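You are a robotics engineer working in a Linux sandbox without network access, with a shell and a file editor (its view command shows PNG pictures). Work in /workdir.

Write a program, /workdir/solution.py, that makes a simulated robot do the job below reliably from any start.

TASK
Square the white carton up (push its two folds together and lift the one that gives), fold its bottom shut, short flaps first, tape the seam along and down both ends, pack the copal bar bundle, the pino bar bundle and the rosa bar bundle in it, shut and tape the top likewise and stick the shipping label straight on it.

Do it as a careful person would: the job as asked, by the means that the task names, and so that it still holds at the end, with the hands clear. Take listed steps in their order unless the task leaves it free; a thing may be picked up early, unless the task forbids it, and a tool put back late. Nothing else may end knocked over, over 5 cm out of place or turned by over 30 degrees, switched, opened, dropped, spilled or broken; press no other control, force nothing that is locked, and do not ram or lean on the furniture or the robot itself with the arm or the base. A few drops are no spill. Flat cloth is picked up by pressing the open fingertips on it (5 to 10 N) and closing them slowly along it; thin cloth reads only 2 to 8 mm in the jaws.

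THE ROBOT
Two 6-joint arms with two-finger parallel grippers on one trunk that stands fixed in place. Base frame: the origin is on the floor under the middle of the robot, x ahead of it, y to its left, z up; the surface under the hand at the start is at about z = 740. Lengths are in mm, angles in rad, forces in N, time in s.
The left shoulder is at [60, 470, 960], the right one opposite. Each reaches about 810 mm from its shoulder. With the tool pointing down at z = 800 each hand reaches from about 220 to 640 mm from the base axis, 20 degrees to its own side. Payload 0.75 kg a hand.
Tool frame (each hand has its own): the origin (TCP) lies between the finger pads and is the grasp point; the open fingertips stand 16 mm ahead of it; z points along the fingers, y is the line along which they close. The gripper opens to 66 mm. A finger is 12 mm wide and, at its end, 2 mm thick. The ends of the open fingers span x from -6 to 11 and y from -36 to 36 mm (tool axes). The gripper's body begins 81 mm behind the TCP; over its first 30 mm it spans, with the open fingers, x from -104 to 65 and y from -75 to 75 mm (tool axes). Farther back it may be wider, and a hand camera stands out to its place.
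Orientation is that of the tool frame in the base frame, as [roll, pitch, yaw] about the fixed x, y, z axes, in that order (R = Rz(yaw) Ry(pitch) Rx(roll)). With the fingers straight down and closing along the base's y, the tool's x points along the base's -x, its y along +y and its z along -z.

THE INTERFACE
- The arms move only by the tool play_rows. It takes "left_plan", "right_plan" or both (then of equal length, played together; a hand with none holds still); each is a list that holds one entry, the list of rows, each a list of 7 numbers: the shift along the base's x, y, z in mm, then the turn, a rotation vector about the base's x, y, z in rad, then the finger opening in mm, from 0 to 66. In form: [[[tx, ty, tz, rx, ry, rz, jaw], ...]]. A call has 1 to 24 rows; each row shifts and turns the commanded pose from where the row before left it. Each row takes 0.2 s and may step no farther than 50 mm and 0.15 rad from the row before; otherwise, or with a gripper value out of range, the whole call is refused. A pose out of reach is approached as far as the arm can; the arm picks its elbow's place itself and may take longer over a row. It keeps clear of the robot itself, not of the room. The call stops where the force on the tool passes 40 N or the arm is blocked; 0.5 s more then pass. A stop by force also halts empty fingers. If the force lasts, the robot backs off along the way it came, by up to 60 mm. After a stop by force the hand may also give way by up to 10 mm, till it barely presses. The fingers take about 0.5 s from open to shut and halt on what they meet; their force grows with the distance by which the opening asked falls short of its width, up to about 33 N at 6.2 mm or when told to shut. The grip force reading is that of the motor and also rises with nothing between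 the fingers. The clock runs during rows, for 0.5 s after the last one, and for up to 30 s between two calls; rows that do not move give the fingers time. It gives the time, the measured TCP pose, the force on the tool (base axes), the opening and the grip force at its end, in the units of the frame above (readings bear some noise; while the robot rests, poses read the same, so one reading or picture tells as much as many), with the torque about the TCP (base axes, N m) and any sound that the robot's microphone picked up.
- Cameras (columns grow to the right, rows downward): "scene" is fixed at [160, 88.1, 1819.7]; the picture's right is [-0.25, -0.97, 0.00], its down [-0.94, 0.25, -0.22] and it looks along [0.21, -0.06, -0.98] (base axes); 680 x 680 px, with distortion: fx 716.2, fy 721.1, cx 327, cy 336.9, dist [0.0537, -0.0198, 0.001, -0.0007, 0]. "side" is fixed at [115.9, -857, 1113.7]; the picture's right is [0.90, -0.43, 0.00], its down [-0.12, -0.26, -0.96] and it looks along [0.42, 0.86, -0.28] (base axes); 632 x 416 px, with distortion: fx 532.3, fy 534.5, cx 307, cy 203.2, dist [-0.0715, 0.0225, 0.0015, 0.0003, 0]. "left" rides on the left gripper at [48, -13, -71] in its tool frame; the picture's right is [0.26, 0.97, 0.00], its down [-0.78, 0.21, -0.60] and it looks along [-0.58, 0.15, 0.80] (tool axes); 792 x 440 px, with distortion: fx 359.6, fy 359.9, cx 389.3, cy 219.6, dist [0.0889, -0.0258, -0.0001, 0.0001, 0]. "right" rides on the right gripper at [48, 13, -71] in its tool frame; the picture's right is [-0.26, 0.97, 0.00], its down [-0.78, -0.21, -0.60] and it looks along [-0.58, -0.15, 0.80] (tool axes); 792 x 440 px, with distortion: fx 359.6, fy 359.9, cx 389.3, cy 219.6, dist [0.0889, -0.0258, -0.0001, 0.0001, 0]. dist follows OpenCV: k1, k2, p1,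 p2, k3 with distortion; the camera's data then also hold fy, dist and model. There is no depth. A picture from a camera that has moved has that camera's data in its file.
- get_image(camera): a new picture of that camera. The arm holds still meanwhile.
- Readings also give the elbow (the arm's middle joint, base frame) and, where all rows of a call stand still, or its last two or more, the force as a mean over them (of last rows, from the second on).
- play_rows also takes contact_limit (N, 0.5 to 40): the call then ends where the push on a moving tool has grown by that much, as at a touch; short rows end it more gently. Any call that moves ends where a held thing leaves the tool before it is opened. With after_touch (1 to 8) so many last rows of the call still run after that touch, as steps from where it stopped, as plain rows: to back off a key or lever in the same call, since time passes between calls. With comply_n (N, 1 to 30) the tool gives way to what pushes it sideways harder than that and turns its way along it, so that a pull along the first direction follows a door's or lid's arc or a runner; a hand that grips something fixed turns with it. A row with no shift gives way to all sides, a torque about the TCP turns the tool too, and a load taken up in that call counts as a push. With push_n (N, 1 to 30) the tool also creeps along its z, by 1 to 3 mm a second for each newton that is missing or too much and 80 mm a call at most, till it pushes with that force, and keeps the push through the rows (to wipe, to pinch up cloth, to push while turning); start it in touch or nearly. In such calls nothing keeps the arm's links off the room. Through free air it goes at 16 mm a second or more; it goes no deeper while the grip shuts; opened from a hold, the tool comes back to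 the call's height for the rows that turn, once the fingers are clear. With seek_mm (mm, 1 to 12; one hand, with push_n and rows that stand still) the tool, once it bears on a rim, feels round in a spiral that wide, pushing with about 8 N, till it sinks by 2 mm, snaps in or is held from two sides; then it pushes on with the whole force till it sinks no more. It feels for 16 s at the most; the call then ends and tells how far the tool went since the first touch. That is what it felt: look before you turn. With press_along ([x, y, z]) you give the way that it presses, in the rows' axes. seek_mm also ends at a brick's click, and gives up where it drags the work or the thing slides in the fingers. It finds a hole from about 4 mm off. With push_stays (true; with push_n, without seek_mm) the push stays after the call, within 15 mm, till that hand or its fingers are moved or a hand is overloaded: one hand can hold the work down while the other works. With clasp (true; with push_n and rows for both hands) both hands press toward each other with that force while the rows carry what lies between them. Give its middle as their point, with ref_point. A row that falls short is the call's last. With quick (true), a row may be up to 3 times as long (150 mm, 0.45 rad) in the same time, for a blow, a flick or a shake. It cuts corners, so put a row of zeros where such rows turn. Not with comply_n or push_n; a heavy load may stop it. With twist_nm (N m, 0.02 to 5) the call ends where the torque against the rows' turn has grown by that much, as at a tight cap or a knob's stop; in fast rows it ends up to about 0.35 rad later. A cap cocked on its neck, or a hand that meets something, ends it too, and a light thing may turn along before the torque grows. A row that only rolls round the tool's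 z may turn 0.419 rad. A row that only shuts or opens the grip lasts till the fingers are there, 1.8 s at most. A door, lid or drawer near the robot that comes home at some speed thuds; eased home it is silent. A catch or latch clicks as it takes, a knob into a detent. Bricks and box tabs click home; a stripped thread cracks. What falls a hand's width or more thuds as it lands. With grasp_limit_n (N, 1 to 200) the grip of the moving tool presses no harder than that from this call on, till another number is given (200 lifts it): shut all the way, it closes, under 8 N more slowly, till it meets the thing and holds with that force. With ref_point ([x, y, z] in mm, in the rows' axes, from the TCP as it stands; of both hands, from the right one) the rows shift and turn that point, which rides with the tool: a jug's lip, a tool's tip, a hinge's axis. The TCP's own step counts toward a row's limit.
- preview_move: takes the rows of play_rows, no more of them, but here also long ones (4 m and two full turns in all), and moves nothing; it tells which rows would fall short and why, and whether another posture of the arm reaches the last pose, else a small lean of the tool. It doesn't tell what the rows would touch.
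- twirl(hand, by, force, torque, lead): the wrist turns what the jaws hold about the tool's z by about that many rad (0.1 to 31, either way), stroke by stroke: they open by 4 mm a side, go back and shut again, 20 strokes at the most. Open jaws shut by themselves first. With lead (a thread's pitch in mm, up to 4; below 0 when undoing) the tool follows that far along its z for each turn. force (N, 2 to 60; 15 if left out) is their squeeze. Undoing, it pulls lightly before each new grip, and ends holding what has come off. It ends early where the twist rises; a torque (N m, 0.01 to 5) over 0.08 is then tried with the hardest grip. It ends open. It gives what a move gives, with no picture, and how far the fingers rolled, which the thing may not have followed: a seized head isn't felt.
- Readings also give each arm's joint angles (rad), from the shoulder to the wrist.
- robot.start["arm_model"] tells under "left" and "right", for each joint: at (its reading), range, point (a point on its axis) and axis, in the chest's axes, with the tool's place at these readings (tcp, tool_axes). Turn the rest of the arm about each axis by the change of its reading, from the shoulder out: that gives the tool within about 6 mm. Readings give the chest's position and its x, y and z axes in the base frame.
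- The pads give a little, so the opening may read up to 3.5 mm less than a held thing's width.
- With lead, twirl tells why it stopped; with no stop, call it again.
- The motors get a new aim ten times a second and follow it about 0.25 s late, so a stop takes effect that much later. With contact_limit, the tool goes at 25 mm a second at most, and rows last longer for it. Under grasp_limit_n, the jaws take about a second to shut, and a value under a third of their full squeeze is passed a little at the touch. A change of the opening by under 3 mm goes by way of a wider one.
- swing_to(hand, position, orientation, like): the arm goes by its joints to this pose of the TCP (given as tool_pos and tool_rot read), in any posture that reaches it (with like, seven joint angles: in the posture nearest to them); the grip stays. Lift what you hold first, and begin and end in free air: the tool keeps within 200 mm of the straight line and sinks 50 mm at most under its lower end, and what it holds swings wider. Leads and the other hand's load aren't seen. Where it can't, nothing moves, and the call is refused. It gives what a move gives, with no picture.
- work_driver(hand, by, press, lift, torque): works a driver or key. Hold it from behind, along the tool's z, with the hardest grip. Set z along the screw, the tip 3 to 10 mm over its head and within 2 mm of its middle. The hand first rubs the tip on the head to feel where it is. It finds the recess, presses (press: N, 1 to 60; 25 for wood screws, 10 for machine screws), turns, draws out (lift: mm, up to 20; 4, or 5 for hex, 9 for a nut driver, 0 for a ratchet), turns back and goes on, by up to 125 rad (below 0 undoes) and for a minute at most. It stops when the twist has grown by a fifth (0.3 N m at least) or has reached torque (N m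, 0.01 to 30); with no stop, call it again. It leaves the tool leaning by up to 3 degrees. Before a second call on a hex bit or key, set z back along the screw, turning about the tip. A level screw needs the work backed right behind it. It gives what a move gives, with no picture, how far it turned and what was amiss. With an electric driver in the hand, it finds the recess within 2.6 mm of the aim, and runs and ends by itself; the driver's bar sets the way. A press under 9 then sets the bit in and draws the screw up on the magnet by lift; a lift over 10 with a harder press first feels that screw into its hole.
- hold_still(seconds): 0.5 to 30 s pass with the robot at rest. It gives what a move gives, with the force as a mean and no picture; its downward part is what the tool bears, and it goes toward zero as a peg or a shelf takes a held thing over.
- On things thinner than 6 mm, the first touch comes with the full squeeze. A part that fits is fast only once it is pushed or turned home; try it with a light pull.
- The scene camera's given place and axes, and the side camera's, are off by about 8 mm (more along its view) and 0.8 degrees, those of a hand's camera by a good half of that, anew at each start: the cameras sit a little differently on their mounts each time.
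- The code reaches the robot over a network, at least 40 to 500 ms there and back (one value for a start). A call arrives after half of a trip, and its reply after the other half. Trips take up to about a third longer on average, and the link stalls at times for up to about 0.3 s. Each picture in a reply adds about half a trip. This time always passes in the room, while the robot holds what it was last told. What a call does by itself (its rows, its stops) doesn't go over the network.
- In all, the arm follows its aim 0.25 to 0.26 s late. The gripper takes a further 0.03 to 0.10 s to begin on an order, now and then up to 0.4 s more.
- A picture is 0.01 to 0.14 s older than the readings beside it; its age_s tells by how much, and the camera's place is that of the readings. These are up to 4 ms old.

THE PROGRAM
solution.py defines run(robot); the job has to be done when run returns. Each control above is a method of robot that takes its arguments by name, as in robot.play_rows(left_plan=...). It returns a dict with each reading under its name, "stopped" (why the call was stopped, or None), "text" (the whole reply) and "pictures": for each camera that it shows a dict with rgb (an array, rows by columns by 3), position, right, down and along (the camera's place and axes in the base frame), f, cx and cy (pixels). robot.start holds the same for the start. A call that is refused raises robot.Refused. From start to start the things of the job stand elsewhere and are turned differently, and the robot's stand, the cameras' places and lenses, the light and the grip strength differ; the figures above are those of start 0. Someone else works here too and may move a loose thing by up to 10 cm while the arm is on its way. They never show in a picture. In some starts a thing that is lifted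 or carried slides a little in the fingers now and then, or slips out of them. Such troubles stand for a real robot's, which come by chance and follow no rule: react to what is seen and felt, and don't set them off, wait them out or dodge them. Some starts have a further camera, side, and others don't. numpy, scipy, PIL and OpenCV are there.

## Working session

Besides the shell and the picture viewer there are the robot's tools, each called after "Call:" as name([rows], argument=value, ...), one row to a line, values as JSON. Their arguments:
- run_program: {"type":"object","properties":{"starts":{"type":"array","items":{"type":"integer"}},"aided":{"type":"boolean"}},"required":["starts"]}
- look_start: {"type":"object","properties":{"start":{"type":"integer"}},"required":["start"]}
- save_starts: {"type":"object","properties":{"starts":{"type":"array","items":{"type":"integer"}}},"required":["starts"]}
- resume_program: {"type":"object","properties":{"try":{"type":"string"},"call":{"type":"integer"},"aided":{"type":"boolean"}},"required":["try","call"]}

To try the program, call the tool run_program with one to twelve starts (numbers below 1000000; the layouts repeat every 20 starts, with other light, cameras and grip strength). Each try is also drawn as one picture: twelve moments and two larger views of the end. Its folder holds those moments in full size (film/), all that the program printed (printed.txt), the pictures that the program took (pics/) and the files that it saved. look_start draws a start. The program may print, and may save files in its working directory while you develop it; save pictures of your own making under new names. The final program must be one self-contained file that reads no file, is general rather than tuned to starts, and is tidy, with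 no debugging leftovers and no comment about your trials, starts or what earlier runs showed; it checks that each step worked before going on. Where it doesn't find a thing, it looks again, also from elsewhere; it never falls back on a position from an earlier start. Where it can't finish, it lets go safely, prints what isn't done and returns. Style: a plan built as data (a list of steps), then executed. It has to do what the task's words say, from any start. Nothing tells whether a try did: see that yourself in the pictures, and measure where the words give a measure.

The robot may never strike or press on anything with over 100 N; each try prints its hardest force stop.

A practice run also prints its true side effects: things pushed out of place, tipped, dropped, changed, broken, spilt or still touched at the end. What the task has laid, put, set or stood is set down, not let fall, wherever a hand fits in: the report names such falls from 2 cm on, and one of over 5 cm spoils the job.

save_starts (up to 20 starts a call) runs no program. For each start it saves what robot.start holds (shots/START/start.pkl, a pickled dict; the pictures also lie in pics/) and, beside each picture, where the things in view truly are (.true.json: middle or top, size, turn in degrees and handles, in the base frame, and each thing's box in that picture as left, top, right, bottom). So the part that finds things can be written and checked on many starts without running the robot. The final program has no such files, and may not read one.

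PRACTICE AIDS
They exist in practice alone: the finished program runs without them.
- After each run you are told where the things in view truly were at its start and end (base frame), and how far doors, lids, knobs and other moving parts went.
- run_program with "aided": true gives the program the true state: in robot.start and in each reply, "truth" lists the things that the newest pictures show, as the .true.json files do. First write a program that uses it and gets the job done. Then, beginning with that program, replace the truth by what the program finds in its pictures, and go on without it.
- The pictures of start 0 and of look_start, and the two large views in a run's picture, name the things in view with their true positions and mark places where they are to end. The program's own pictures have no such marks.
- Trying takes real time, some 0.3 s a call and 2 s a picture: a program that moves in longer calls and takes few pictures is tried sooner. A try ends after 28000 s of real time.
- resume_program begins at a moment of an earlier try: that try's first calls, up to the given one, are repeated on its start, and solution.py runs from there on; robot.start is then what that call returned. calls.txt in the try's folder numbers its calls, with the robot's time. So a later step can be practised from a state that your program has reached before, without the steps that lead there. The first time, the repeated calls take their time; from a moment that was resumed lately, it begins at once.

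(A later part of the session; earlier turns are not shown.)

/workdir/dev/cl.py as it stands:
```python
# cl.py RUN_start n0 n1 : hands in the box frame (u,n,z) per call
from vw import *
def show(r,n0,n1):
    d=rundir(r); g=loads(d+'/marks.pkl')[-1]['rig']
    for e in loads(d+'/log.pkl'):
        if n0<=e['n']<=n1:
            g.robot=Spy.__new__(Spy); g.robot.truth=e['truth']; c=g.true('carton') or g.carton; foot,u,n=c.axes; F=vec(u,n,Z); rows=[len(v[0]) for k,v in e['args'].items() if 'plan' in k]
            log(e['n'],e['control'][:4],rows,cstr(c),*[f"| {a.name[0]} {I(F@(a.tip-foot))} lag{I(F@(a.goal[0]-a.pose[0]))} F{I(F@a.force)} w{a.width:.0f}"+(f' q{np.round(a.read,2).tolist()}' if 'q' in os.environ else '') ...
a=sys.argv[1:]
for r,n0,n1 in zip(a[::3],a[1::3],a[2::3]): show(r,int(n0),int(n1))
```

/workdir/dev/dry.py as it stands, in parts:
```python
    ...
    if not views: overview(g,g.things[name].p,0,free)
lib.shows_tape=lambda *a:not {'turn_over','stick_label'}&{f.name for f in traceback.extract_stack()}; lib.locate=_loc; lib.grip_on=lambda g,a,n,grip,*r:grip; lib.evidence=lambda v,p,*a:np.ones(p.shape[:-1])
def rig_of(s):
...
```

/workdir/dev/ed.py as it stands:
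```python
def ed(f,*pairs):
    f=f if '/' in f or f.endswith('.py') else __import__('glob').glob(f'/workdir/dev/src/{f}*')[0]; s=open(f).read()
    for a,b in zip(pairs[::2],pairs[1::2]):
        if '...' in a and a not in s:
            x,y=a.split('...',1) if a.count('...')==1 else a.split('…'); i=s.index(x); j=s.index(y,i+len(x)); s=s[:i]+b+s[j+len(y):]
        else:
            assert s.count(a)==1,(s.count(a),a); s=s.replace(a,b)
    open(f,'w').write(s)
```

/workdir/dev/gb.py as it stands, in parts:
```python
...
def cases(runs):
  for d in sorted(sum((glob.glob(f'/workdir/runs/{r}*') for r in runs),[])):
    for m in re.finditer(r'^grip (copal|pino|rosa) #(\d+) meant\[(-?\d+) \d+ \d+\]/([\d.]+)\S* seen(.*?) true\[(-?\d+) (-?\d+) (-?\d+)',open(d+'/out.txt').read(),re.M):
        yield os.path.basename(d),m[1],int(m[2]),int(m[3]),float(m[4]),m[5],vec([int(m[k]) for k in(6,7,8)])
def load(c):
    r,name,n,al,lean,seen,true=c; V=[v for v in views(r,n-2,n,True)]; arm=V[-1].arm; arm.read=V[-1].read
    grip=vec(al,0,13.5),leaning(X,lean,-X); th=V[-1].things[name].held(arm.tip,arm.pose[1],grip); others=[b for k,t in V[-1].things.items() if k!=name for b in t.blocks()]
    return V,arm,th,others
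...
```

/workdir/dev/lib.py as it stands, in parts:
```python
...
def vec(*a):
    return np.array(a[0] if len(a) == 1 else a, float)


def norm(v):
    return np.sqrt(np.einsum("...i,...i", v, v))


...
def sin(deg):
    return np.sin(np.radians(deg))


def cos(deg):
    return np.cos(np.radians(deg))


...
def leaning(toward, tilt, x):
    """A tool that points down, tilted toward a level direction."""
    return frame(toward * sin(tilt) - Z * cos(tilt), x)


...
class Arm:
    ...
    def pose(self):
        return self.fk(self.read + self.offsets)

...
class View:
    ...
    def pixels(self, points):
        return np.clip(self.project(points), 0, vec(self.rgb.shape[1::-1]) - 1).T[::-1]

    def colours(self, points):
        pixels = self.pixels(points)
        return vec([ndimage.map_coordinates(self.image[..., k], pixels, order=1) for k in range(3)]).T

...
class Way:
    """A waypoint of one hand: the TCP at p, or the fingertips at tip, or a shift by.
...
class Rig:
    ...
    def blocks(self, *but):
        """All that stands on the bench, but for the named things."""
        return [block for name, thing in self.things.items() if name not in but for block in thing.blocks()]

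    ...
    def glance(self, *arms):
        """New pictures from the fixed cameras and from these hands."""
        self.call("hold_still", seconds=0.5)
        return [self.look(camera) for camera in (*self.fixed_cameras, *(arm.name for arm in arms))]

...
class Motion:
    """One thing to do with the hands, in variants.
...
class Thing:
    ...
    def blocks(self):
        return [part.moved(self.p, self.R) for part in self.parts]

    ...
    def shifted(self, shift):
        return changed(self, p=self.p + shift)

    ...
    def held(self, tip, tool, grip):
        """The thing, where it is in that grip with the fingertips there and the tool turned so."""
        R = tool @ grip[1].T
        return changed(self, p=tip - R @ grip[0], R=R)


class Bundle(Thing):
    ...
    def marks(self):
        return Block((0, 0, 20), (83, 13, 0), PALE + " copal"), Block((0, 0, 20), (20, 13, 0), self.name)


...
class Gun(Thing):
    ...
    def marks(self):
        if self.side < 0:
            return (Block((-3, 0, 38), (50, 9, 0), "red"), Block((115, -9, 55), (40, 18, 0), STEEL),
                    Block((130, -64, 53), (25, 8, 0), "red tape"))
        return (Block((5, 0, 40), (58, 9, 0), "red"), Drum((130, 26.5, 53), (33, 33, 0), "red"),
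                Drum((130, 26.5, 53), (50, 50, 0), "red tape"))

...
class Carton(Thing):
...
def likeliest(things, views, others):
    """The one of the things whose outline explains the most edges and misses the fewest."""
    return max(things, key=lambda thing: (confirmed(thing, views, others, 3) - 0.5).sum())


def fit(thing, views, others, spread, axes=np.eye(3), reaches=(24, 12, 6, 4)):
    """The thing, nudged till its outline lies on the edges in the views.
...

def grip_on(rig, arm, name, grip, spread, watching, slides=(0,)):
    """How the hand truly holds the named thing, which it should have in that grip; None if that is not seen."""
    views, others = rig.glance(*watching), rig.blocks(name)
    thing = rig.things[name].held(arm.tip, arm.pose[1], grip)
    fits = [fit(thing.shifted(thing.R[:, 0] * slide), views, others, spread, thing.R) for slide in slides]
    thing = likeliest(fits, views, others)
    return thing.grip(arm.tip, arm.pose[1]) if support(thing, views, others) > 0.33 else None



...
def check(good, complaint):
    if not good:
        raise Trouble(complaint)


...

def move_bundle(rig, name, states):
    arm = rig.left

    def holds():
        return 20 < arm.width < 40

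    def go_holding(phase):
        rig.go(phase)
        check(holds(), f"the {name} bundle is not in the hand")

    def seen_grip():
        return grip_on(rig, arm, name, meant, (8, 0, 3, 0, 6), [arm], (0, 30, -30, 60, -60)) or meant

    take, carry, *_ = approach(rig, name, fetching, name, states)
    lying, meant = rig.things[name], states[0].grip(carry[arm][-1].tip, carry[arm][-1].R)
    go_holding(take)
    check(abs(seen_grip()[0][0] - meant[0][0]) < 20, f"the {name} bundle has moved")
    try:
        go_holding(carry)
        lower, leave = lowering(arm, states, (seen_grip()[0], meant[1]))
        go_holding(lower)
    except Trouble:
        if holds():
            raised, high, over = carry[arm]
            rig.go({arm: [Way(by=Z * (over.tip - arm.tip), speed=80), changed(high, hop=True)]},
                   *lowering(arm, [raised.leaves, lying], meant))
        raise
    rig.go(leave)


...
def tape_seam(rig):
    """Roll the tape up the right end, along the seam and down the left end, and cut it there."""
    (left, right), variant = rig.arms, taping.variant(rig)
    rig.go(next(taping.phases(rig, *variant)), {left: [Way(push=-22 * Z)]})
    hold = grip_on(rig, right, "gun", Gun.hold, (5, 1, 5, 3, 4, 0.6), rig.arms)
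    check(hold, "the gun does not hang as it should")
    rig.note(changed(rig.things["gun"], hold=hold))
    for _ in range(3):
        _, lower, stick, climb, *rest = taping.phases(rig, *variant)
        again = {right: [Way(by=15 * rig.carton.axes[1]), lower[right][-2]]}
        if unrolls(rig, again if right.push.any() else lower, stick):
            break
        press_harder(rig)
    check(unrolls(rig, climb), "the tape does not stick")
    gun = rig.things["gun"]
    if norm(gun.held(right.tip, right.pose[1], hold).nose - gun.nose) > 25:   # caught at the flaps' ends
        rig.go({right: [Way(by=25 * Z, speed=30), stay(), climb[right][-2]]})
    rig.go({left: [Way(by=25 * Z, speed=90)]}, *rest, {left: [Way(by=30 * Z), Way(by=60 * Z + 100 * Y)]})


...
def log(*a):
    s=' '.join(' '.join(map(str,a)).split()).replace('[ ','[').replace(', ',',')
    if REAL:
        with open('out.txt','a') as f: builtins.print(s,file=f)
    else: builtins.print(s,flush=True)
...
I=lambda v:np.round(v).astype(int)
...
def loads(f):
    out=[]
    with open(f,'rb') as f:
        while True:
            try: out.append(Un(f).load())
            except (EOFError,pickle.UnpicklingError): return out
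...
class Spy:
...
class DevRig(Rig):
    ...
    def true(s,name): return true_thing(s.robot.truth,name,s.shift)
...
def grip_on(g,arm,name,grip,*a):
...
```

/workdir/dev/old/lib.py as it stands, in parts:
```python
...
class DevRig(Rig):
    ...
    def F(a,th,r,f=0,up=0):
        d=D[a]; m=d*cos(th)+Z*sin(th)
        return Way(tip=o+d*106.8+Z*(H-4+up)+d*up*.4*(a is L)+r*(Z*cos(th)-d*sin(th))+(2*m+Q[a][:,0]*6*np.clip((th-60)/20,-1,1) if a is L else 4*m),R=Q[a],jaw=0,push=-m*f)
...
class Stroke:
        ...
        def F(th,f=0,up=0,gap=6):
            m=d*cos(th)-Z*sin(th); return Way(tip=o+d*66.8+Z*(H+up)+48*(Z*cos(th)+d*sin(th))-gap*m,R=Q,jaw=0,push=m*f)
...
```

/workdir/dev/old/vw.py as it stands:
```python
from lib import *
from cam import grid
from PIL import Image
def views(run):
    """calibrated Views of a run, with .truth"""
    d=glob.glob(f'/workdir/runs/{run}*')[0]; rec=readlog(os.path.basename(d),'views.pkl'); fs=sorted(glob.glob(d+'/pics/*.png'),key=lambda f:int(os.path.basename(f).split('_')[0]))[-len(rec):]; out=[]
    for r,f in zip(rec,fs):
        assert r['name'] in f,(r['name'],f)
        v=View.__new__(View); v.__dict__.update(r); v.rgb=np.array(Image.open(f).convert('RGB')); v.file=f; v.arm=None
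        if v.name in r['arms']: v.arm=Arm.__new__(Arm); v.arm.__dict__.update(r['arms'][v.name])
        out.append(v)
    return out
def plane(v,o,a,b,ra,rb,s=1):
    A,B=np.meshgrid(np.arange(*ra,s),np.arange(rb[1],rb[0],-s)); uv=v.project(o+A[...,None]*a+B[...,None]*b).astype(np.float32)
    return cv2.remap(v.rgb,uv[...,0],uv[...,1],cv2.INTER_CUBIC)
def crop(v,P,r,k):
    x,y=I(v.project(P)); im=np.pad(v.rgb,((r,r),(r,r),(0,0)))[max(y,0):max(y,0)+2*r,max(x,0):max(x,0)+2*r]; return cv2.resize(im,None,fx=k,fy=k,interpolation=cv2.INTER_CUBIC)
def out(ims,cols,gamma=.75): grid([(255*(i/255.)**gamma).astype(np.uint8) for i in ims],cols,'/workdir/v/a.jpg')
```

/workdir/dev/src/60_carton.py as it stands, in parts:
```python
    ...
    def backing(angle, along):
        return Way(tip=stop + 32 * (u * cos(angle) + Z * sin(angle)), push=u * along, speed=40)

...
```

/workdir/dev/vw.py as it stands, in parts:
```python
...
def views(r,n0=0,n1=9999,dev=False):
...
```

```bash
cd /workdir/dev; export OMP_NUM_THREADS=1; python3 - <<'E'
from ed import ed
ed('45','''def grip_on(rig, arm, name, grip, spread, watching, slides=(0,)):''','''def grip_on(rig, arm, name, grip, spread, views):''',
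'''    views, others = rig.glance(*watching), rig.blocks(name)
    thing = rig.things[name].held(arm.tip, arm.pose[1], grip)
    fits = [fit(thing.shifted(thing.R[:, 0] * slide), views, others, spread, thing.R) for slide in slides]
    thing = likeliest(fits, views, others)
''','''    thing, others = rig.things[name].held(arm.tip, arm.pose[1], grip), rig.blocks(name)
    thing = fit(thing, views, others, spread, thing.R)
''')
ed('65','(5, 1, 5, 3, 4, 0.6), rig.arms)','(5, 1, 5, 3, 4, 0.6), rig.glance(*rig.arms))')
ed('55','''def move_bundle(rig, name, states):''','''def band_offset(view, bundle):
    """How far along the bundle the hand's view shows its 50 mm wide band off the middle; None if it is not seen."""
    points = bundle.p + np.mgrid[-75:76, -10:11:5, 24:25].T[0] @ bundle.R.T
    _, green, blue = view.colours(points).T
    tint = np.median(np.abs(blue / green - 0.93) * (view.pixels(points)[0] > 3), axis=1)
    rise = np.correlate(tint, np.repeat((-1, 1), 12) / 12)
    contrast = np.minimum(rise[:-50], -rise[50:])
    return contrast.argmax() - len(contrast) / 2 if contrast.max() > 0.016 else None


def move_bundle(rig, name, states):''',
'''        return grip_on(rig, arm, name, meant, (8, 0, 3, 0, 6), [arm], (0, 30, -30, 60, -60)) or meant
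''','''        views = rig.glance(arm)
        offset = band_offset(views[-1], lying.held(arm.tip, arm.pose[1], meant))
        if offset is None:
            return None
        grip = meant[0] - offset * X, meant[1]
        return grip_on(rig, arm, name, grip, (2, 0, 3, 0, 6), views) or grip
''',
'''    check(abs(seen_grip()[0][0] - meant[0][0]) < 20, f"the {name} bundle has moved")
''','''    taken = seen_grip()
    check(taken and abs(taken[0][0] - meant[0][0]) < 18, f"the {name} bundle has moved")
''','(seen_grip()[0], meant[1])','((seen_grip() or taken)[0], meant[1])')
E
./mk.py; cat > t.py <<'E'
from gb import *
o=[]
for c in list(cases(['076','074','071']))[::4]:
    V,arm,th,others=load(c); x=band_offset(V[-1],th); o.append(99 if x is None else c[3]-x-c[6][0])
log(I(o))
E
python3 t.py; sed -n '/^@Motion("square/,/^@Motion("stand/p' src/60_carton.py; sed -n '/^=6/,/^=7/p' ../runs/076_start86/out.txt | cut -c1-150; python3 cl.py 076_86 92 103 | cut -c1-200
```

```text
23 10:22
[-2 -2 -1 0 2 1 -3 2 -3 -2 -4 -1 -2 1 3 5 -1 0 -1 -3 2 3 -3 2 -3 -3 -1 0 -4 3 0 -1 -2 1 -1 -1 2 0 2 -3 -2 -1 0 8 3 0 2 -3 -3 2 -2 -3 0 -1 3 1 1 1 0 0 1 -1 0 -5 1 0 -2 -2 -5 -3 -3 -2]
@Motion("square the carton", (33, 40, 26), (25, 20, 30), (-15, 10))
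def squaring(rig, left_tilt, right_tilt, across):
    carton, (left, right), (foot, u, n) = rig.carton, rig.arms, rig.carton.axes
    stop = foot + n * across - u * (LENGTH / 2 + 2)
    hinge = foot + n * across + u * (LENGTH / 2 + 2) + 2 * Z

    def fold(angle):
        return hinge + WIDTH * (u * cos(angle) + Z * sin(angle))

    def lifting(angle, along, down, speed=50):
        return Way(tip=fold(angle), push=-u * along - Z * down, speed=speed, leaves=changed(carton, opened=angle))

    def backing(angle, along):
        return Way(tip=stop + 32 * (u * cos(angle) + Z * sin(angle)), push=u * along, speed=40)

    def opening(stages):
        return {left: [stay(), *(Way(push=u * along - Z * down) for *_, along, down, _ in stages)],
                right: [stay(), *(lifting(*stage[:3], stage[5]) for stage in stages)]}

    opened = Carton.opened if carton.flat else carton.opened
    start, stages = fold(opened), [stage for stage in OPENING if stage[0] > opened] or OPENING[-1:]
    yield {left: [Way(tip=stop - 12 * u + 90 * Z, R=leaning(u, left_tilt, -n), jaw=0, hop=True)],
           right: [Way(tip=start + 14 * u + 90 * Z, R=leaning(-u, right_tilt, -n), jaw=0, hop=True)]}
    yield {left: [Way(tip=stop - 12 * u + 16 * Z), Way(by=-12 * Z, rows=3)],
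           right: [Way(tip=start + 14 * u + 10 * Z), Way(by=-12 * Z)]}
    yield {arm: [Way(by=-11 * Z)] for arm in rig.arms}   # as far as they may feel for the bench
    yield {left: [Way(tip=stop - 12 * u), Way(tip=stop + 2 * u, speed=15), stay()],
           right: [Way(tip=start + 14 * u, speed=15), Way(tip=start - 2 * u), stay()]}
    squeeze = u * stages[0][1]
    yield {left: [Way(push=squeeze / 5 - 6 * Z), Way(push=squeeze - 6 * Z, rows=4)],
           right: [Way(push=-squeeze / 5), Way(push=-squeeze)]}
    yield opening(stages[:-3])
    yield opening(stages[-3:])
    yield {left: [backing(70, 7)]}   # higher up, the hand is out of the rising wall's way
    yield {left: [backing(80, 5), backing(90, 2)], right: [lifting(80, 6, 12), lifting(90, 5, 20)]}
    yield {left: [Way(by=15 * Z - 20 * u), Way(by=110 * Z - 105 * u)]}
    yield {right: [*(lifting(*stage) for stage in OVERFOLD), stay(42),
                   lifting(120, 0, 8), lifting(105, 0, 5), lifting(97, 0, 0),
                   Way(by=8 * u + 25 * Z, speed=60, leaves=changed(carton, opened=88))]}


def square_up(rig):
    """Push the folds together, lift the one that gives, and overfold so that the carton stays square."""
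    if rig.carton.opened < 80:
        down, _, touch, squeeze, begin, *rest = approach(rig, "carton", squaring)
        carton, (left, right) = rig.carton, rig.arms
        rig.go(down)
        floors = rig.feel_down(left, right) if carton.flat else dict.fromkeys(rig.arms, 0)
        rig.go({arm: [changed(way, by=Z * floors[arm]) for way in touch[arm][:2]] for arm in rig.arms})
        rig.trim(right, touch[right][1].tip[2] + floors[right])
        touching = {arm: [Way(*arm.goal, speed=50)] for arm in rig.arms}
        rig.go(squeeze)
        check(norm(right.pose[0] - right.goal[0]) < 15, "the finger slips over the fold")
        rig.go(begin)
        if norm(left.tip - right.tip) > LENGTH + WIDTH - 6:
            rig.go(touching)
            rig.note(carton)
            raise Trouble("the fold does not give")
        rig.go(*rest)
        locate(rig, "carton")
    check(rig.carton.opened > 80, "the carton is not square")


@Motion("stand the carton up", (0, -15, 15, -30, 30), (0, 25, -25), (0, -30, 30), (38, 35))
=6 square_up #77 132s [393 -62 -78]
see carton #83 [393 -62 -79] s[9,9] moved[0 1 0] err[1 0 3 0]
floors {'l': -2.7,'r': -0.3}
see carton #110 [378 5 -79] k0 z71 o36 f[0 0 0 0] s[2,3,3,2,2] moved[-15 67 0] err[-1 0 3 0 -2 0 0 0 0]
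!! Could not square the carton: the carton is not square.
see carton #119 [378 5 -79] k0 z71 o36 f[0 0 0 0] s[8,8] moved[0 0 0] err[-1 0 2 0 -1 0 0 0 0]
=5 bring #119 207s [379 4 -79] k-0 z69 o37 f[0 0 0 0]
choose work [395 -100 -84] m15 0s
see carton #125 [378 5 -79] k0 z71 o36 f[0 0 0 0] s[9,9] moved[0 0 0] err[0 1 2 0 -1 0 0 0 0]
see carton #134 [395 -73 -85] k0 z69 o9 f[0 0 0 0] s[9,9] moved[0 27 -1] err[0 -2 0 0 0 0 0 0 0]
=6 square_up #134 226s [394 -72 -85] k-0 z69 o9 f[0 0 0 0]
see carton #140 [395 -72 -86] k0 z71 o9 f[0 0 0 0] s[9,9] moved[0 1 0] err[0 0 2 0 0 0 0 0 0]
see carton #159 [396 -89 -86] k0 z69 o92 f[0 0 0 0] s[8,8] moved[2 -17 0] err[0 -2 0 0 0 0 0 0 0]
=7 stand_up #159 273s [396 -87 -85] k-0 z69 o92 f[0 0 0 0]
92 play [1] [393 -62 -78] | l [-116 14 -3] lag[-2 -3 -4] F[-3 -2 5] w0 | r [248 8 0] lag[3 1 -1] F[0 -5 6] w0
93 play [8,8] [392 -59 -78] | l [-103 12 -3] lag[1 0 0] F[-5 -2 2] w0 | r [237 10 8] lag[1 -2 -2] F[2 -1 0] w0
94 play [1] [392 -59 -78] | l [-103 12 -3] lag[1 0 0] F[-6 -2 3] w0 | r [237 10 7] lag[1 -3 -2] F[3 -2 2] w0
95 play [1] [392 -59 -78] | l [-103 12 -3] lag[1 0 0] F[-5 -3 2] w0 | r [237 10 7] lag[1 -3 -2] F[2 -3 3] w0
96 play [5,5] [393 -60 -78] | l [-102 12 -2] lag[0 0 0] F[-32 -2 10] w0 | r [237 10 7] lag[1 -4 -3] F[24 -5 5] w0
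97 play [17,17] [394 -63 -78] k-0 z69 o37 f[0 0 0 0] | l [-104 12 -2] lag[-2 -1 0] F[-8 2 0] w0 | r [211 10 80] lag[5 -4 -9] F[9 -1 1] w0
98 play [11,11] [393 -66 -78] k0 z70 o74 f[0 0 0 0] | l [-106 12 -3] lag[-2 0 0] F[-5 1 4] w0 | r [143 10 127] lag[5 0 -3] F[2 -1 0] w0
99 play [5] [396 -82 -78] k-0 z86 o86 f[0 0 0 0] | l [-115 12 32] lag[0 0 -2] F[-7 0 -2] w0 | r [127 10 128] lag[5 0 -4] F[7 -1 3] w0
100 play [6,6] [400 -67 -80] k-0 z86 o88 f[0 0 0 0] | l [-120 11 33] lag[7 -10 -1] F[-12 3 -1] w0 | r [121 10 129] lag[-19 -4 2] F[20 -8 16] w0
101 play [7] [379 4 -79] k0 z69 o38 f[0 0 0 0] | l [-165 12 156] lag[1 -2 1] F[4 2 -1] w0 | r [172 7 122] lag[4 5 10] F[1 -2 0] w0
102 play [24] [379 4 -79] k0 z69 o38 f[0 0 0 0] | l [-166 11 156] lag[2 -1 1] F[2 2 -1] w0 | r [87 9 90] lag[81 3 66] F[1 -3 0] w0
103 play [24] [379 4 -79] k0 z69 o38 f[0 0 0 0] | l [-167 11 156] lag[3 -1 1] F[1 1 -1] w0 | r [86 10 90] lag[81 2 66] F[1 -3 0] w0
```

```bash
cd /workdir/dev; export OMP_NUM_THREADS=1; grep -n -B2 -A3 "^OPENING" src/60_carton.py; cat > sq.py <<'E'
from vw import *
import re
for d in sorted(sum((glob.glob(f'/workdir/runs/{r}*') for r in sys.argv[1:]),[])):
    txt=open(d+'/out.txt').read(); ms=[(m[1],int(m[2])) for m in re.finditer(r'^=\d+ (\S+) #(\d+)',txt,re.M)]; L=loads(d+'/log.pkl'); g=loads(d+'/marks.pkl')[-1]['rig']
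    for (a,n0),(b,n1) in zip(ms,ms[1:]+[('',9999)]):
        if a!='square_up': continue
        s=[]; c0=None
        for e in L:
            if n0<e['n']<=n1 and e['control']=='play_rows':
                g.robot=Spy.__new__(Spy); g.robot.truth=e['truth']; c=g.true('carton'); foot,u,n=c.axes; F=vec(u,Z); l,r=e['arms']
                if c.opened>55 or s:
                    c0=c0 or c; s.append(f"o{c.opened:.0f} s{(c.foot-c0.foot)@u:.0f} z{c.p[2]-808.6:.0f} l{I(F@(l.tip-foot))}{I(F@l.force)} r{I(F@r.force)}"+'STOP'*bool(e['text']))
        log(d[-11:-8],d[-2:],' | '.join(s[:int(os.environ.get('K',3))]))
E
python3 sq.py 074 076 071
```

```text
64-
65-# As the carton opens: the angle, the right hand's push along and down, the left hand's, and the speed.
66:OPENING = ((5, 27, 0, 25, 6, 15), (10, 28, -2, 25, 6, 14), (20, 22, -2, 22, 5, 40), (32, 13, -2, 13, 5, 40),
67-           (45, 10, 0, 10, 4, 50), (60, 8, 2, 8, 4, 50), (70, 7, 5, 7, 4, 50))
68-OVERFOLD = (98, 3, 18), (110, 1, 15), (122, 0, 12), (134, 0, 11)
69-
071 50 o74 s0 z2 l[-109 1][-4 4] r[5 4] | o85 s15 z17 l[-118 32][-7 -2] r[4 5] | o96 s8 z13 l[-127 31][-8 -2] r[16 18]
071 51 o75 s0 z3 l[-111 1][-7 5] r[4 3] | o86 s15 z17 l[-119 33][-8 -2] r[4 6] | o96 s9 z14 l[-128 33][-5 -2] r[11 20]
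071 52
071 52 o74 s0 z1 l[-112 3][-7 2] r[4 5] | o86 s17 z16 l[-121 35][-7 -3] r[3 8] | o93 s9 z9 l[-128 33][-7 -3] r[16 16]
071 53 o73 s0 z1 l[-104 -2][-4 2] r[4 3] | o85 s16 z18 l[-114 34][-6 -2] r[5 6] | o95 s7 z14 l[-120 31][-8 -2] r[14 18]
071 59 o72 s0 z2 l[-105 -5][-5 3] r[5 1] | o84 s18 z21 l[-116 35][-8 -2] r[3 4] | o93 s9 z21 l[-124 37][-13 0] r[21 19]
071 61 o72 s0 z1 l[-108 1][-5 5] r[7 3] | o84 s15 z18 l[-118 38][-5 -2] r[6 9] | o101 s13 z17 l[-133 37][-5 -2] r[11 17]
071 62 o73 s0 z1 l[-112 0][-11 8] r[4 3] | o85 s18 z17 l[-121 33][-10 -3] r[6 6] | o94 s14 z15 l[-138 33][-17 0] r[24 21]
071 63 o73 s0 z0 l[-111 2][-3 0] r[4 3] | o84 s15 z15 l[-120 32][-7 -3] r[6 5] | o88 s3 z13 l[-129 29][-14 -1] r[24 18]
071 66 o72 s0 z1 l[-107 -1][-9 4] r[4 -1] | o85 s17 z17 l[-116 33][-8 -3] r[6 3] | o90 s7 z15 l[-125 31][-12 -1] r[19 19]
071 67 o75 s0 z1 l[-109 0][-7 4] r[3 -1] | o86 s15 z16 l[-118 32][-5 -3] r[4 3] | o97 s9 z16 l[-126 33][-8 -1] r[14 18]
074 68 o72 s0 z1 l[-106 -1][-6 6] r[7 6] | o83 s15 z18 l[-116 36][-7 -2] r[7 8] | o101 s14 z18 l[-131 36][-5 -1] r[11 18]
074 69 o74 s0 z1 l[-106 0][-7 5] r[2 0] | o87 s18 z18 l[-115 35][-7 -3] r[4 4] | o96 s8 z16 l[-121 33][-6 -1] r[13 18]
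074 70
074 70 o74 s0 z1 l[-108 0][-5 3] r[3 2] | o85 s15 z17 l[-117 34][-6 -3] r[5 4] | o97 s10 z13 l[-127 31][-9 -1] r[16 20]
074 72 o74 s0 z2 l[-112 4][-8 7] r[5 6] | o86 s17 z17 l[-121 35][-8 -2] r[5 7] | o95 s12 z12 l[-129 33][-8 -2] r[16 19]
074 73 o74 s0 z2 l[-105 -2][-6 5] r[4 6] | o87 s17 z19 l[-114 34][-8 -1] r[3 6] | o95 s9 z15 l[-119 33][-5 -2] r[12 17]
074 74
074 74 o73 s0 z1 l[-106 0][-5 1] r[3 0] | o86 s18 z17 l[-115 34][-6 -3] r[3 3] | o96 s9 z15 l[-124 34][-8 -1] r[15 18]
074 75 o75 s0 z0 l[-109 1][-5 -1] r[4 3] | o86 s15 z14 l[-117 31][-7 -3] r[3 6] | o96 s9 z13 l[-128 32][-9 -2] r[15 18]
074 76 o72 s0 z0 l[-109 2][-4 1] r[4 4] | o83 s16 z16 l[-118 35][-8 -1] r[5 6] | o99 s14 z16 l[-131 36][-6 -2] r[12 17]
074 77 o73 s0 z1 l[-107 0][-4 3] r[5 3] | o84 s15 z17 l[-117 33][-10 -2] r[6 9] | o98 s13 z17 l[-129 35][-12 -1] r[16 19]
074 79 o71 s0 z1 l[-106 -4][-10 6] r[5 4] | o83 s17 z18 l[-116 33][-8 -3] r[5 6] | o93 s11 z18 l[-129 35][-14 1] r[23 22]
076 56 o72 s0 z0 l[-109 1][-7 2] r[4 2] | o85 s18 z17 l[-119 38][-5 -2] r[4 6] | o100 s15 z17 l[-132 36][-4 -2] r[11 16]
076 72 o73 s0 z2 l[-111 3][-5 4] r[4 5] | o84 s15 z17 l[-119 33][-9 -2] r[4 7] | o96 s11 z15 l[-128 33][-10 -1] r[16 16]
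076 75 o74 s0 z1 l[-109 1][-10 6] r[4 2] | o85 s16 z17 l[-118 34][-7 -3] r[5 6] | o95 s8 z14 l[-125 32][-8 -2] r[15 17]
076 80 o73 s0 z1 l[-107 0][-6 4] r[3 1] | o85 s16 z16 l[-116 33][-7 -2] r[4 4] | o96 s9 z13 l[-124 33][-8 -2] r[14 19]
076 81 o73 s0 z1 l[-108 0][-5 4] r[7 7] | o84 s14 z18 l[-118 36][-7 -1] r[7 10] | o101 s12 z17 l[-133 35][-6 -2] r[11 18]
076 82 o73 s0 z1 l[-113 0][-8 10] r[4 3] | o85 s17 z17 l[-121 33][-8 -2] r[4 5] | o94 s13 z15 l[-140 32][-15 0] r[23 21]
076 83 o73 s0 z3 l[-110 -1][-10 11] r[4 0] | o85 s18 z18 l[-119 32][-5 -3] r[4 3] | o90 s6 z16 l[-128 30][-17 0] r[24 17]
076 84 o73 s0 z0 l[-108 2][-3 0] r[4 2] | o84 s15 z16 l[-116 33][-7 -3] r[4 4] | o93 s-0 z-0 l[-112 36][3 -1] r[2 14]
076 85 o75 s0 z1 l[-110 0][-2 0] r[3 0] | o86 s15 z17 l[-119 34][-6 -2] r[4 3] | o96 s8 z14 l[-126 32][-8 -2] r[14 16]
076 86 o74 s0 z1 l[-106 -3][-5 4] r[2 0] | o86 s16 z17 l[-115 32][-7 -2] r[7 3] | o88 s2 z17 l[-120 33][-12 -1] r[20 16]
076 86 o73 s0 z1 l[-104 -1][-3 0] r[3 0] | o85 s17 z15 l[-114 31][-5 -2] r[4 4] | o95 s8 z10 l[-122 32][-6 -3] r[12 17]/workdir/dev/lib.py:2308: UserWarning: Optimal rotation is not uniquely or poorly defined for the given sets of vectors.
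  m,p=map(vec,zip(*[(b.p,F[k]['centre']) for k,b in zip(names,c.parts) if k in F])); c.R=Rotation.align_vectors(p-p.mean(0),m-m.mean(0))[0].as_matrix(); c.p=p.mean(0)-c.R@m.mean(0); return c
```

```bash
cd /workdir/dev; export OMP_NUM_THREADS=1; grep -h -B1 "square the carton" ../runs/074_start7[04]/out.txt ../runs/071_start52/out.txt | cut -c1-200; cat > t.py <<'E'
from vw import *
import re
for d in sorted(sum((glob.glob(f'/workdir/runs/{r}*') for r in ('074','076')),[])):
    txt=open(d+'/out.txt').read(); ms=[(m[1],int(m[2])) for m in re.finditer(r'^=\d+ (\S+) #(\d+)',txt,re.M)]; L=loads(d+'/log.pkl'); g=loads(d+'/marks.pkl')[-1]['rig']
    for (a,n0),(b,n1) in zip(ms,ms[1:]+[('',9999)]):
        if a!='square_up': continue
        s=[]
        for e in L:
            if n0<e['n']<=n1 and e['control']=='play_rows' and (s or [len(v[0]) for k,v in e['args'].items() if 'plan' in k]==[5,5] and norm(e['arms'][0].force)>15):
                g.robot=Spy.__new__(Spy); g.robot.truth=e['truth']; c=g.true('carton'); foot,u,n=c.axes; F=vec(u,n,Z); l,r=e['arms']
                s.append(f"o{c.opened:.0f} l{I(F@(l.tip-foot))[::2]}{I(F@l.force)} r{(F@(r.tip-foot))[::2]}{I(F@r.force)}"+'STOP'*bool(e['text']))
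        log(d[-2:],' | '.join(s[:2]))
E
python3 t.py 2>/dev/null
```

```text
floors {'l': 0.2,'r': -0.3}
!! Could not square the carton: the fold does not give.
--
#163 play_rows | l [344 8 740] F[0 1 -1] w0 | r [399 -329 747] F[1 -2 0] w0
!! Could not square the carton: a move was cut short (stopped in row 2 (left hand): the force on the tool passed its limit at 40 N (the readings are from after the stop); the commanded pose is now the
--
#147 play_rows | l [337 -95 742] F[0 -1 2] w0 | r [431 -426 747] F[1 0 1] w0
!! Could not square the carton: a move was cut short (stopped in row 4 (left hand): the force on the tool passed its limit at 40 N (the readings are from after the stop); the commanded pose is now the
68 o2 l[-104 -1][-22 -3 5] r[235.2 8.3][26 -4 7] | o35 l[-104 -1][-9 3 6] r[212.9 77.7][9 0 0]
69 o2 l[-104 0][-32 -1 10] r[236.4 4.6][26 0 6] | o35 l[-104 0][-8 -1 1] r[213.1 79.2][5 0 -1]
70 o2 l[-106 0][-29 -1 7] r[236.7 4.6][27 0 6] | o2 l[-89 0][-18 -2 12] r[244.7 76.7][24 -2 3]
70 o2 l[-106 0][-30 -3 9] r[236.6 6.6][26 -3 6] | o36 l[-106 0][-13 1 4] r[212.2 78.3][9 -2 1]
72 o2 l[-110 4][-30 0 7] r[232.6 5.7][24 -4 5] | o35 l[-110 4][-13 1 5] r[209.4 76.6][8 3 2]
73 o2 l[-102 -2][-29 -1 7] r[235.4 6.6][23 -4 5] | o36 l[-103 -2][-11 -1 5] r[211.7 78.6][8 4 1]
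74 o2 l[-104 -1][-34 -4 13] r[236.5 6.8][26 -1 7] | o2 l[-104 0][-1 0 -1] r[236.9 7. ][2 0 0]STOP
74 o2 l[-103 0][-32 -4 11] r[236.5 7.4][25 -1 6] | o35 l[-104 0][-10 1 2] r[214.2 77.5][10 -1 1]
75 o2 l[-106 3][-35 -3 12] r[236.8 5.7][28 -3 8] | o35 l[-107 3][-13 -1 1] r[213.6 76.8][9 -1 1]
76 o2 l[-107 3][-27 -4 8] r[234.8 6.3][23 1 1] | o34 l[-107 3][-10 1 4] r[213.3 74.4][8 1 0]
77 o2 l[-105 0][-28 -3 7] r[236.4 6.1][27 -4 3] | o36 l[-105 0][-11 -2 4] r[211.9 77.9][7 0 0]
79 o2 l[-103 -4][-27 -1 6] r[234.8 7. ][24 0 3] | o34 l[-104 -4][-15 -2 7] r[212.6 76.1][8 -1 0]
56 o2 l[-106 2][-28 -6 7] r[235.8 5.8][23 3 -1] | o33 l[-107 2][-11 1 3] r[214. 73.3][8 0 0]
72 o2 l[-109 3][-31 -2 8] r[233.4 5.3][25 -1 4] | o35 l[-109 3][-12 0 8] r[210.6 75.3][9 2 0]
75 o2 l[-107 1][-32 -2 8] r[236.5 5.5][26 -6 7] | o36 l[-107 1][-10 1 9] r[213. 77.1][10 -1 1]
80 o2 l[-105 1][-31 -2 11] r[234.6 9.3][28 -1 0] | o35 l[-105 0][-9 -1 5] r[211.4 78.7][9 1 1]
81 o2 l[-106 0][-25 -7 4] r[235.1 5.3][25 -1 3] | o35 l[-106 0][-10 -3 3] r[211.9 77.2][8 0 0]
82 o2 l[-110 0][-31 -5 7] r[232.2 5.9][24 0 6] | o34 l[-111 0][-14 -3 6] r[210.6 75.5][10 -1 0]
83 o2 l[-106 -1][-32 -2 8] r[235.4 7.4][24 3 -3] | o36 l[-108 -1][-15 0 6] r[211.4 76.7][8 -2 1]
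84 o2 l[-106 3][-32 -3 10] r[234.1 5.1][26 -2 2] | o36 l[-106 3][-9 1 2] r[210. 78.2][8 0 0]
85 o2 l[-108 0][-30 -3 7] r[233.7 6.5][25 -2 6] | o36 l[-108 1][-9 2 3] r[209.3 79.9][9 0 2]
86 o2 l[-102 -2][-32 -2 10] r[236.7 6.8][24 -5 5] | o37 l[-104 -2][-8 2 0] r[211.1 79.9][9 -1 1]
86 o9 l[-102 0][-32 -2 8] r[235.6 22. ][27 -4 5] | o37 l[-103 0][-9 -1 5] r[211.3 80.1][6 1 1]
```

```bash
cd /workdir/dev; export OMP_NUM_THREADS=1; cp src/60_carton.py /tmp/60_old.py; UPTO=8 python3 dry.py | sort | cut -c1-20,60-260 | sed 's/.*5:work/5:work/' | cut -c1-100 > /tmp/a.txt; python3 - <<'E'
from ed import ed
ed('60','''@Motion("square the carton", (33, 40, 26), (25, 20, 30), (-15, 10))
def squaring(rig, left_tilt, right_tilt, across):''','''@Motion("square the carton", (33, 40, 26), (25, 20, 30), (-15, 10), (46, 43))
def squaring(rig, left_tilt, right_tilt, across, last_tilt):''',
'''    def backing(angle, along):
        return Way(tip=stop + 32 * (u * cos(angle) + Z * sin(angle)), push=u * along, speed=40)

''','',
'''    yield {left: [backing(70, 7)]}   # higher up, the hand is out of the rising wall's way
    yield {left: [backing(80, 5), backing(90, 2)], right''','''    yield {left: [Way(tip=stop + u + 5 * Z, R=leaning(u, last_tilt, -n), push=7 * u, speed=60)]}   # clear of the wall
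    yield {left: [Way(push=5 * u), Way(push=2 * u)], right''',
'(5, 27, 0, 25, 6, 15), (10, 28, -2, 25, 6, 14), (20, 22, -2, 22, 5, 40)','(5, 27, 0, 23, 5, 15), (10, 27, -2, 23, 5, 14), (20, 22, -2, 21, 5, 40)',
'[Way(push=squeeze / 5 - 6 * Z), Way(push=squeeze - 6 * Z, rows=4)]','[Way(push=squeeze / 5 - 5 * Z), Way(push=0.9 * squeeze - 5 * Z, rows=4)]')
E
./mk.py;  UPTO=8 python3 dry.py | sort | sed 's/.*5:work/5:work/' | cut -c1-150 > /tmp/b.txt; paste -d'#' <(cut -c1-30 /tmp/a.txt) /tmp/b.txt
```

```text
23 10:24multiprocessing.pool.RemoteTraceback: 
"""
Traceback (most recent call last):
  File "/workdir/dev/dry.py", line 32, in h
    def h(s): f(s,int(os.environ.get('UPTO',99)))
              ~^^^^^^^^^^^^^^^^^^^^^^^^^^^^^^^^^^
  File "/workdir/dev/dry.py", line 27, in f
    try: st.action(g,*st.arguments)
         ~~~~~~~~~^^^^^^^^^^^^^^^^^
  File "/workdir/dev/lib.py", line 1541, in make_room
    move_bundle(rig, name, states(choose("lay a bundle aside", margin, places)))
    ~~~~~~~~~~~^^^^^^^^^^^^^^^^^^^^^^^^^^^^^^^^^^^^^^^^^^^^^^^^^^^^^^^^^^^^^^^^^
  File "/workdir/dev/lib.py", line 1507, in move_bundle
    taken = seen_grip()
  File "/workdir/dev/lib.py", line 1498, in seen_grip
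    offset = band_offset(views[-1], lying.held(arm.tip, arm.pose[1], meant))
  File "/workdir/dev/lib.py", line 1479, in band_offset
    _, green, blue = view.colours(points).T
                     ^^^^^^^^^^^^
AttributeError: 'NoneType' object has no attribute 'colours'
"""

The above exception was the direct cause of the following exception:

Traceback (most recent call last):
  File "/workdir/dev/dry.py", line 33, in <module>
    Pool(2).map(h,[int(a) for a in sys.argv[1:]] or range(20,40),1)
    ~~~~~~~~~~~^^^^^^^^^^^^^^^^^^^^^^^^^^^^^^^^^^^^^^^^^^^^^^^^^^^^
AttributeError: 'NoneType' object has no attribute 'colours'
multiprocessing.pool.RemoteTraceback: 
"""
Traceback (most recent call last):
  File "/workdir/dev/dry.py", line 32, in h
    def h(s): f(s,int(os.environ.get('UPTO',99)))
              ~^^^^^^^^^^^^^^^^^^^^^^^^^^^^^^^^^^
  File "/workdir/dev/dry.py", line 27, in f
    try: st.action(g,*st.arguments)
         ~~~~~~~~~^^^^^^^^^^^^^^^^^
  File "/workdir/dev/lib.py", line 1541, in make_room
    move_bundle(rig, name, states(choose("lay a bundle aside", margin, places)))
    ~~~~~~~~~~~^^^^^^^^^^^^^^^^^^^^^^^^^^^^^^^^^^^^^^^^^^^^^^^^^^^^^^^^^^^^^^^^^
  File "/workdir/dev/lib.py", line 1507, in move_bundle
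    taken = seen_grip()
  File "/workdir/dev/lib.py", line 1498, in seen_grip
    offset = band_offset(views[-1], lying.held(arm.tip, arm.pose[1], meant))
  File "/workdir/dev/lib.py", line 1479, in band_offset
    _, green, blue = view.colours(points).T
                     ^^^^^^^^^^^^
AttributeError: 'NoneType' object has no attribute 'colours'
"""

The above exception was the direct cause of the following exception:

Traceback (most recent call last):
  File "/workdir/dev/dry.py", line 33, in <module>
    Pool(2).map(h,[int(a) for a in sys.argv[1:]] or range(20,40),1)
    ~~~~~~~~~~~^^^^^^^^^^^^^^^^^^^^^^^^^^^^^^^^^^^^^^^^^^^^^^^^^^^^
AttributeError: 'NoneType' object has no attribute 'colours'
```

```bash
cd /workdir/dev; export OMP_NUM_THREADS=1; sed -i 's/^lib.shows_tape=/lib.band_offset=lambda *a:0; lib.shows_tape=/' dry.py; UPTO=8 python3 dry.py 2>&1| sort | sed 's/ sim.*5:work/ 5:work/' | cut -c1-170 > /tmp/b.txt; cp src/60_carton.py /tmp/60_new.py; cp /tmp/60_old.py src/60_carton.py; ./mk.py; UPTO=8 python3 dry.py 2>&1| sort | sed 's/ sim.*5:work/ 5:work/' | cut -c1-34 > /tmp/a.txt; cp /tmp/60_new.py src/60_carton.py; ./mk.py; paste -d'#' /tmp/a.txt /tmp/b.txt
```

```text
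23 10:26
23 10:28
*20 5:work [359 -64 -78] m8 4s | 7#*20 5:work [359 -100 -90] m7 6s | 7:work [355 -150 -40] m14 0s
*21 sim102 cpu5 4:lay [480 260 25]#*21 sim102 cpu4 4:lay [480 260 25] m13 0s | 7:work [337 -150 -40] m13 4s
*22 5:work [395 -152 -90] m12 3s |#*22 5:work [377 -170 -84] m10 10s | 7:work [355 -150 -40] m14 0s
*23 5:work [395 -136 -84] m11 1s |#*23 5:work [395 -152 -90] m10 4s | 7:work [337 -168 -46] m14 8s
*24 sim124 cpu5 3:lay [400 260 25]#*24 sim124 cpu4 3:lay [400 260 25] m11 0s | 4:lay [300 365 25] m14 0s | 7:work [337 -150 -40] m12 4s
*25 5:work [395 -100 -84] m14 0s |#*25 5:work [395 -100 -84] m14 0s | 7:work [355 -150 -40] m14 0s
*26 5:work [395 -64 -78] m11 2s | #*26 5:work [377 -100 -96] m7 6s | 7:work [355 -150 -40] m12 0s
*27 5:work [395 -100 -78] m22 1s |#*27 5:work [395 -100 -78] m22 1s | 7:work [337 -168 -40] m11 5s
*28 5:work [395 -100 -84] m13 0s |#*28 5:work [395 -100 -84] m13 0s | 7:work [355 -150 -40] m14 0s
*29 5:work [395 -100 -78] m13 1s |#*29 5:work [395 -100 -78] m13 1s | 7:work [337 -150 -40] m13 3s
*30 5:work [377 -118 -84] m7 4s | #*30 5:work [377 -118 -84] m7 4s | 7:work [319 -168 -46] m6 31s
*31 5:work [377 -118 -78] m10 2s |#*31 5:work [377 -118 -78] m10 4s | 7:work [355 -150 -40] m14 0s
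*32 5:work [377 -190 -78] m13 13s #*32 5:work [377 -190 -78] m13 19s | 7:work [355 -150 -40] m14 0s
*33 5:work [377 -136 -72] m12 6s |#*33 5:work [377 -136 -72] m12 8s | 7:work [355 -150 -40] m14 0s | 7:plan stand the carton up (15,25,-30,38) m1 thing
*34 5:work [377 -100 -78] m10 1s |#*34 5:work [377 -100 -78] m10 2s | 7:work [337 -150 -40] m12 3s
*35 5:work [395 -100 -84] m11 0s |#*35 5:work [395 -100 -84] m11 0s | 7:work [355 -150 -40] m14 0s
*36 sim144 cpu13 2:lay [360 215 0]#*36 sim143 cpu12 2:lay [360 215 0] m29 0s | 3:lay [360 290 0] m23 2s | 4:lay [580 215 0] m18 2s | 7:work [337 -168 -46] m14 8s
*37 sim102 cpu1 4:lay [580 350 0] #*37 sim102 cpu1 4:lay [580 350 0] m11 0s | 7:work [355 -150 -40] m14 0s
*38 5:work [395 -100 -84] m15 0s |#*38 5:work [395 -100 -84] m15 0s | 7:work [337 -150 -40] m13 2s
*39 5:work [395 -136 -84] m15 1s |#*39 5:work [395 -152 -84] m12 3s | 7:work [337 -168 -46] m13 8s
```

```bash
cd /workdir/dev
./mk.py dev
```

```text
23 10:28
```

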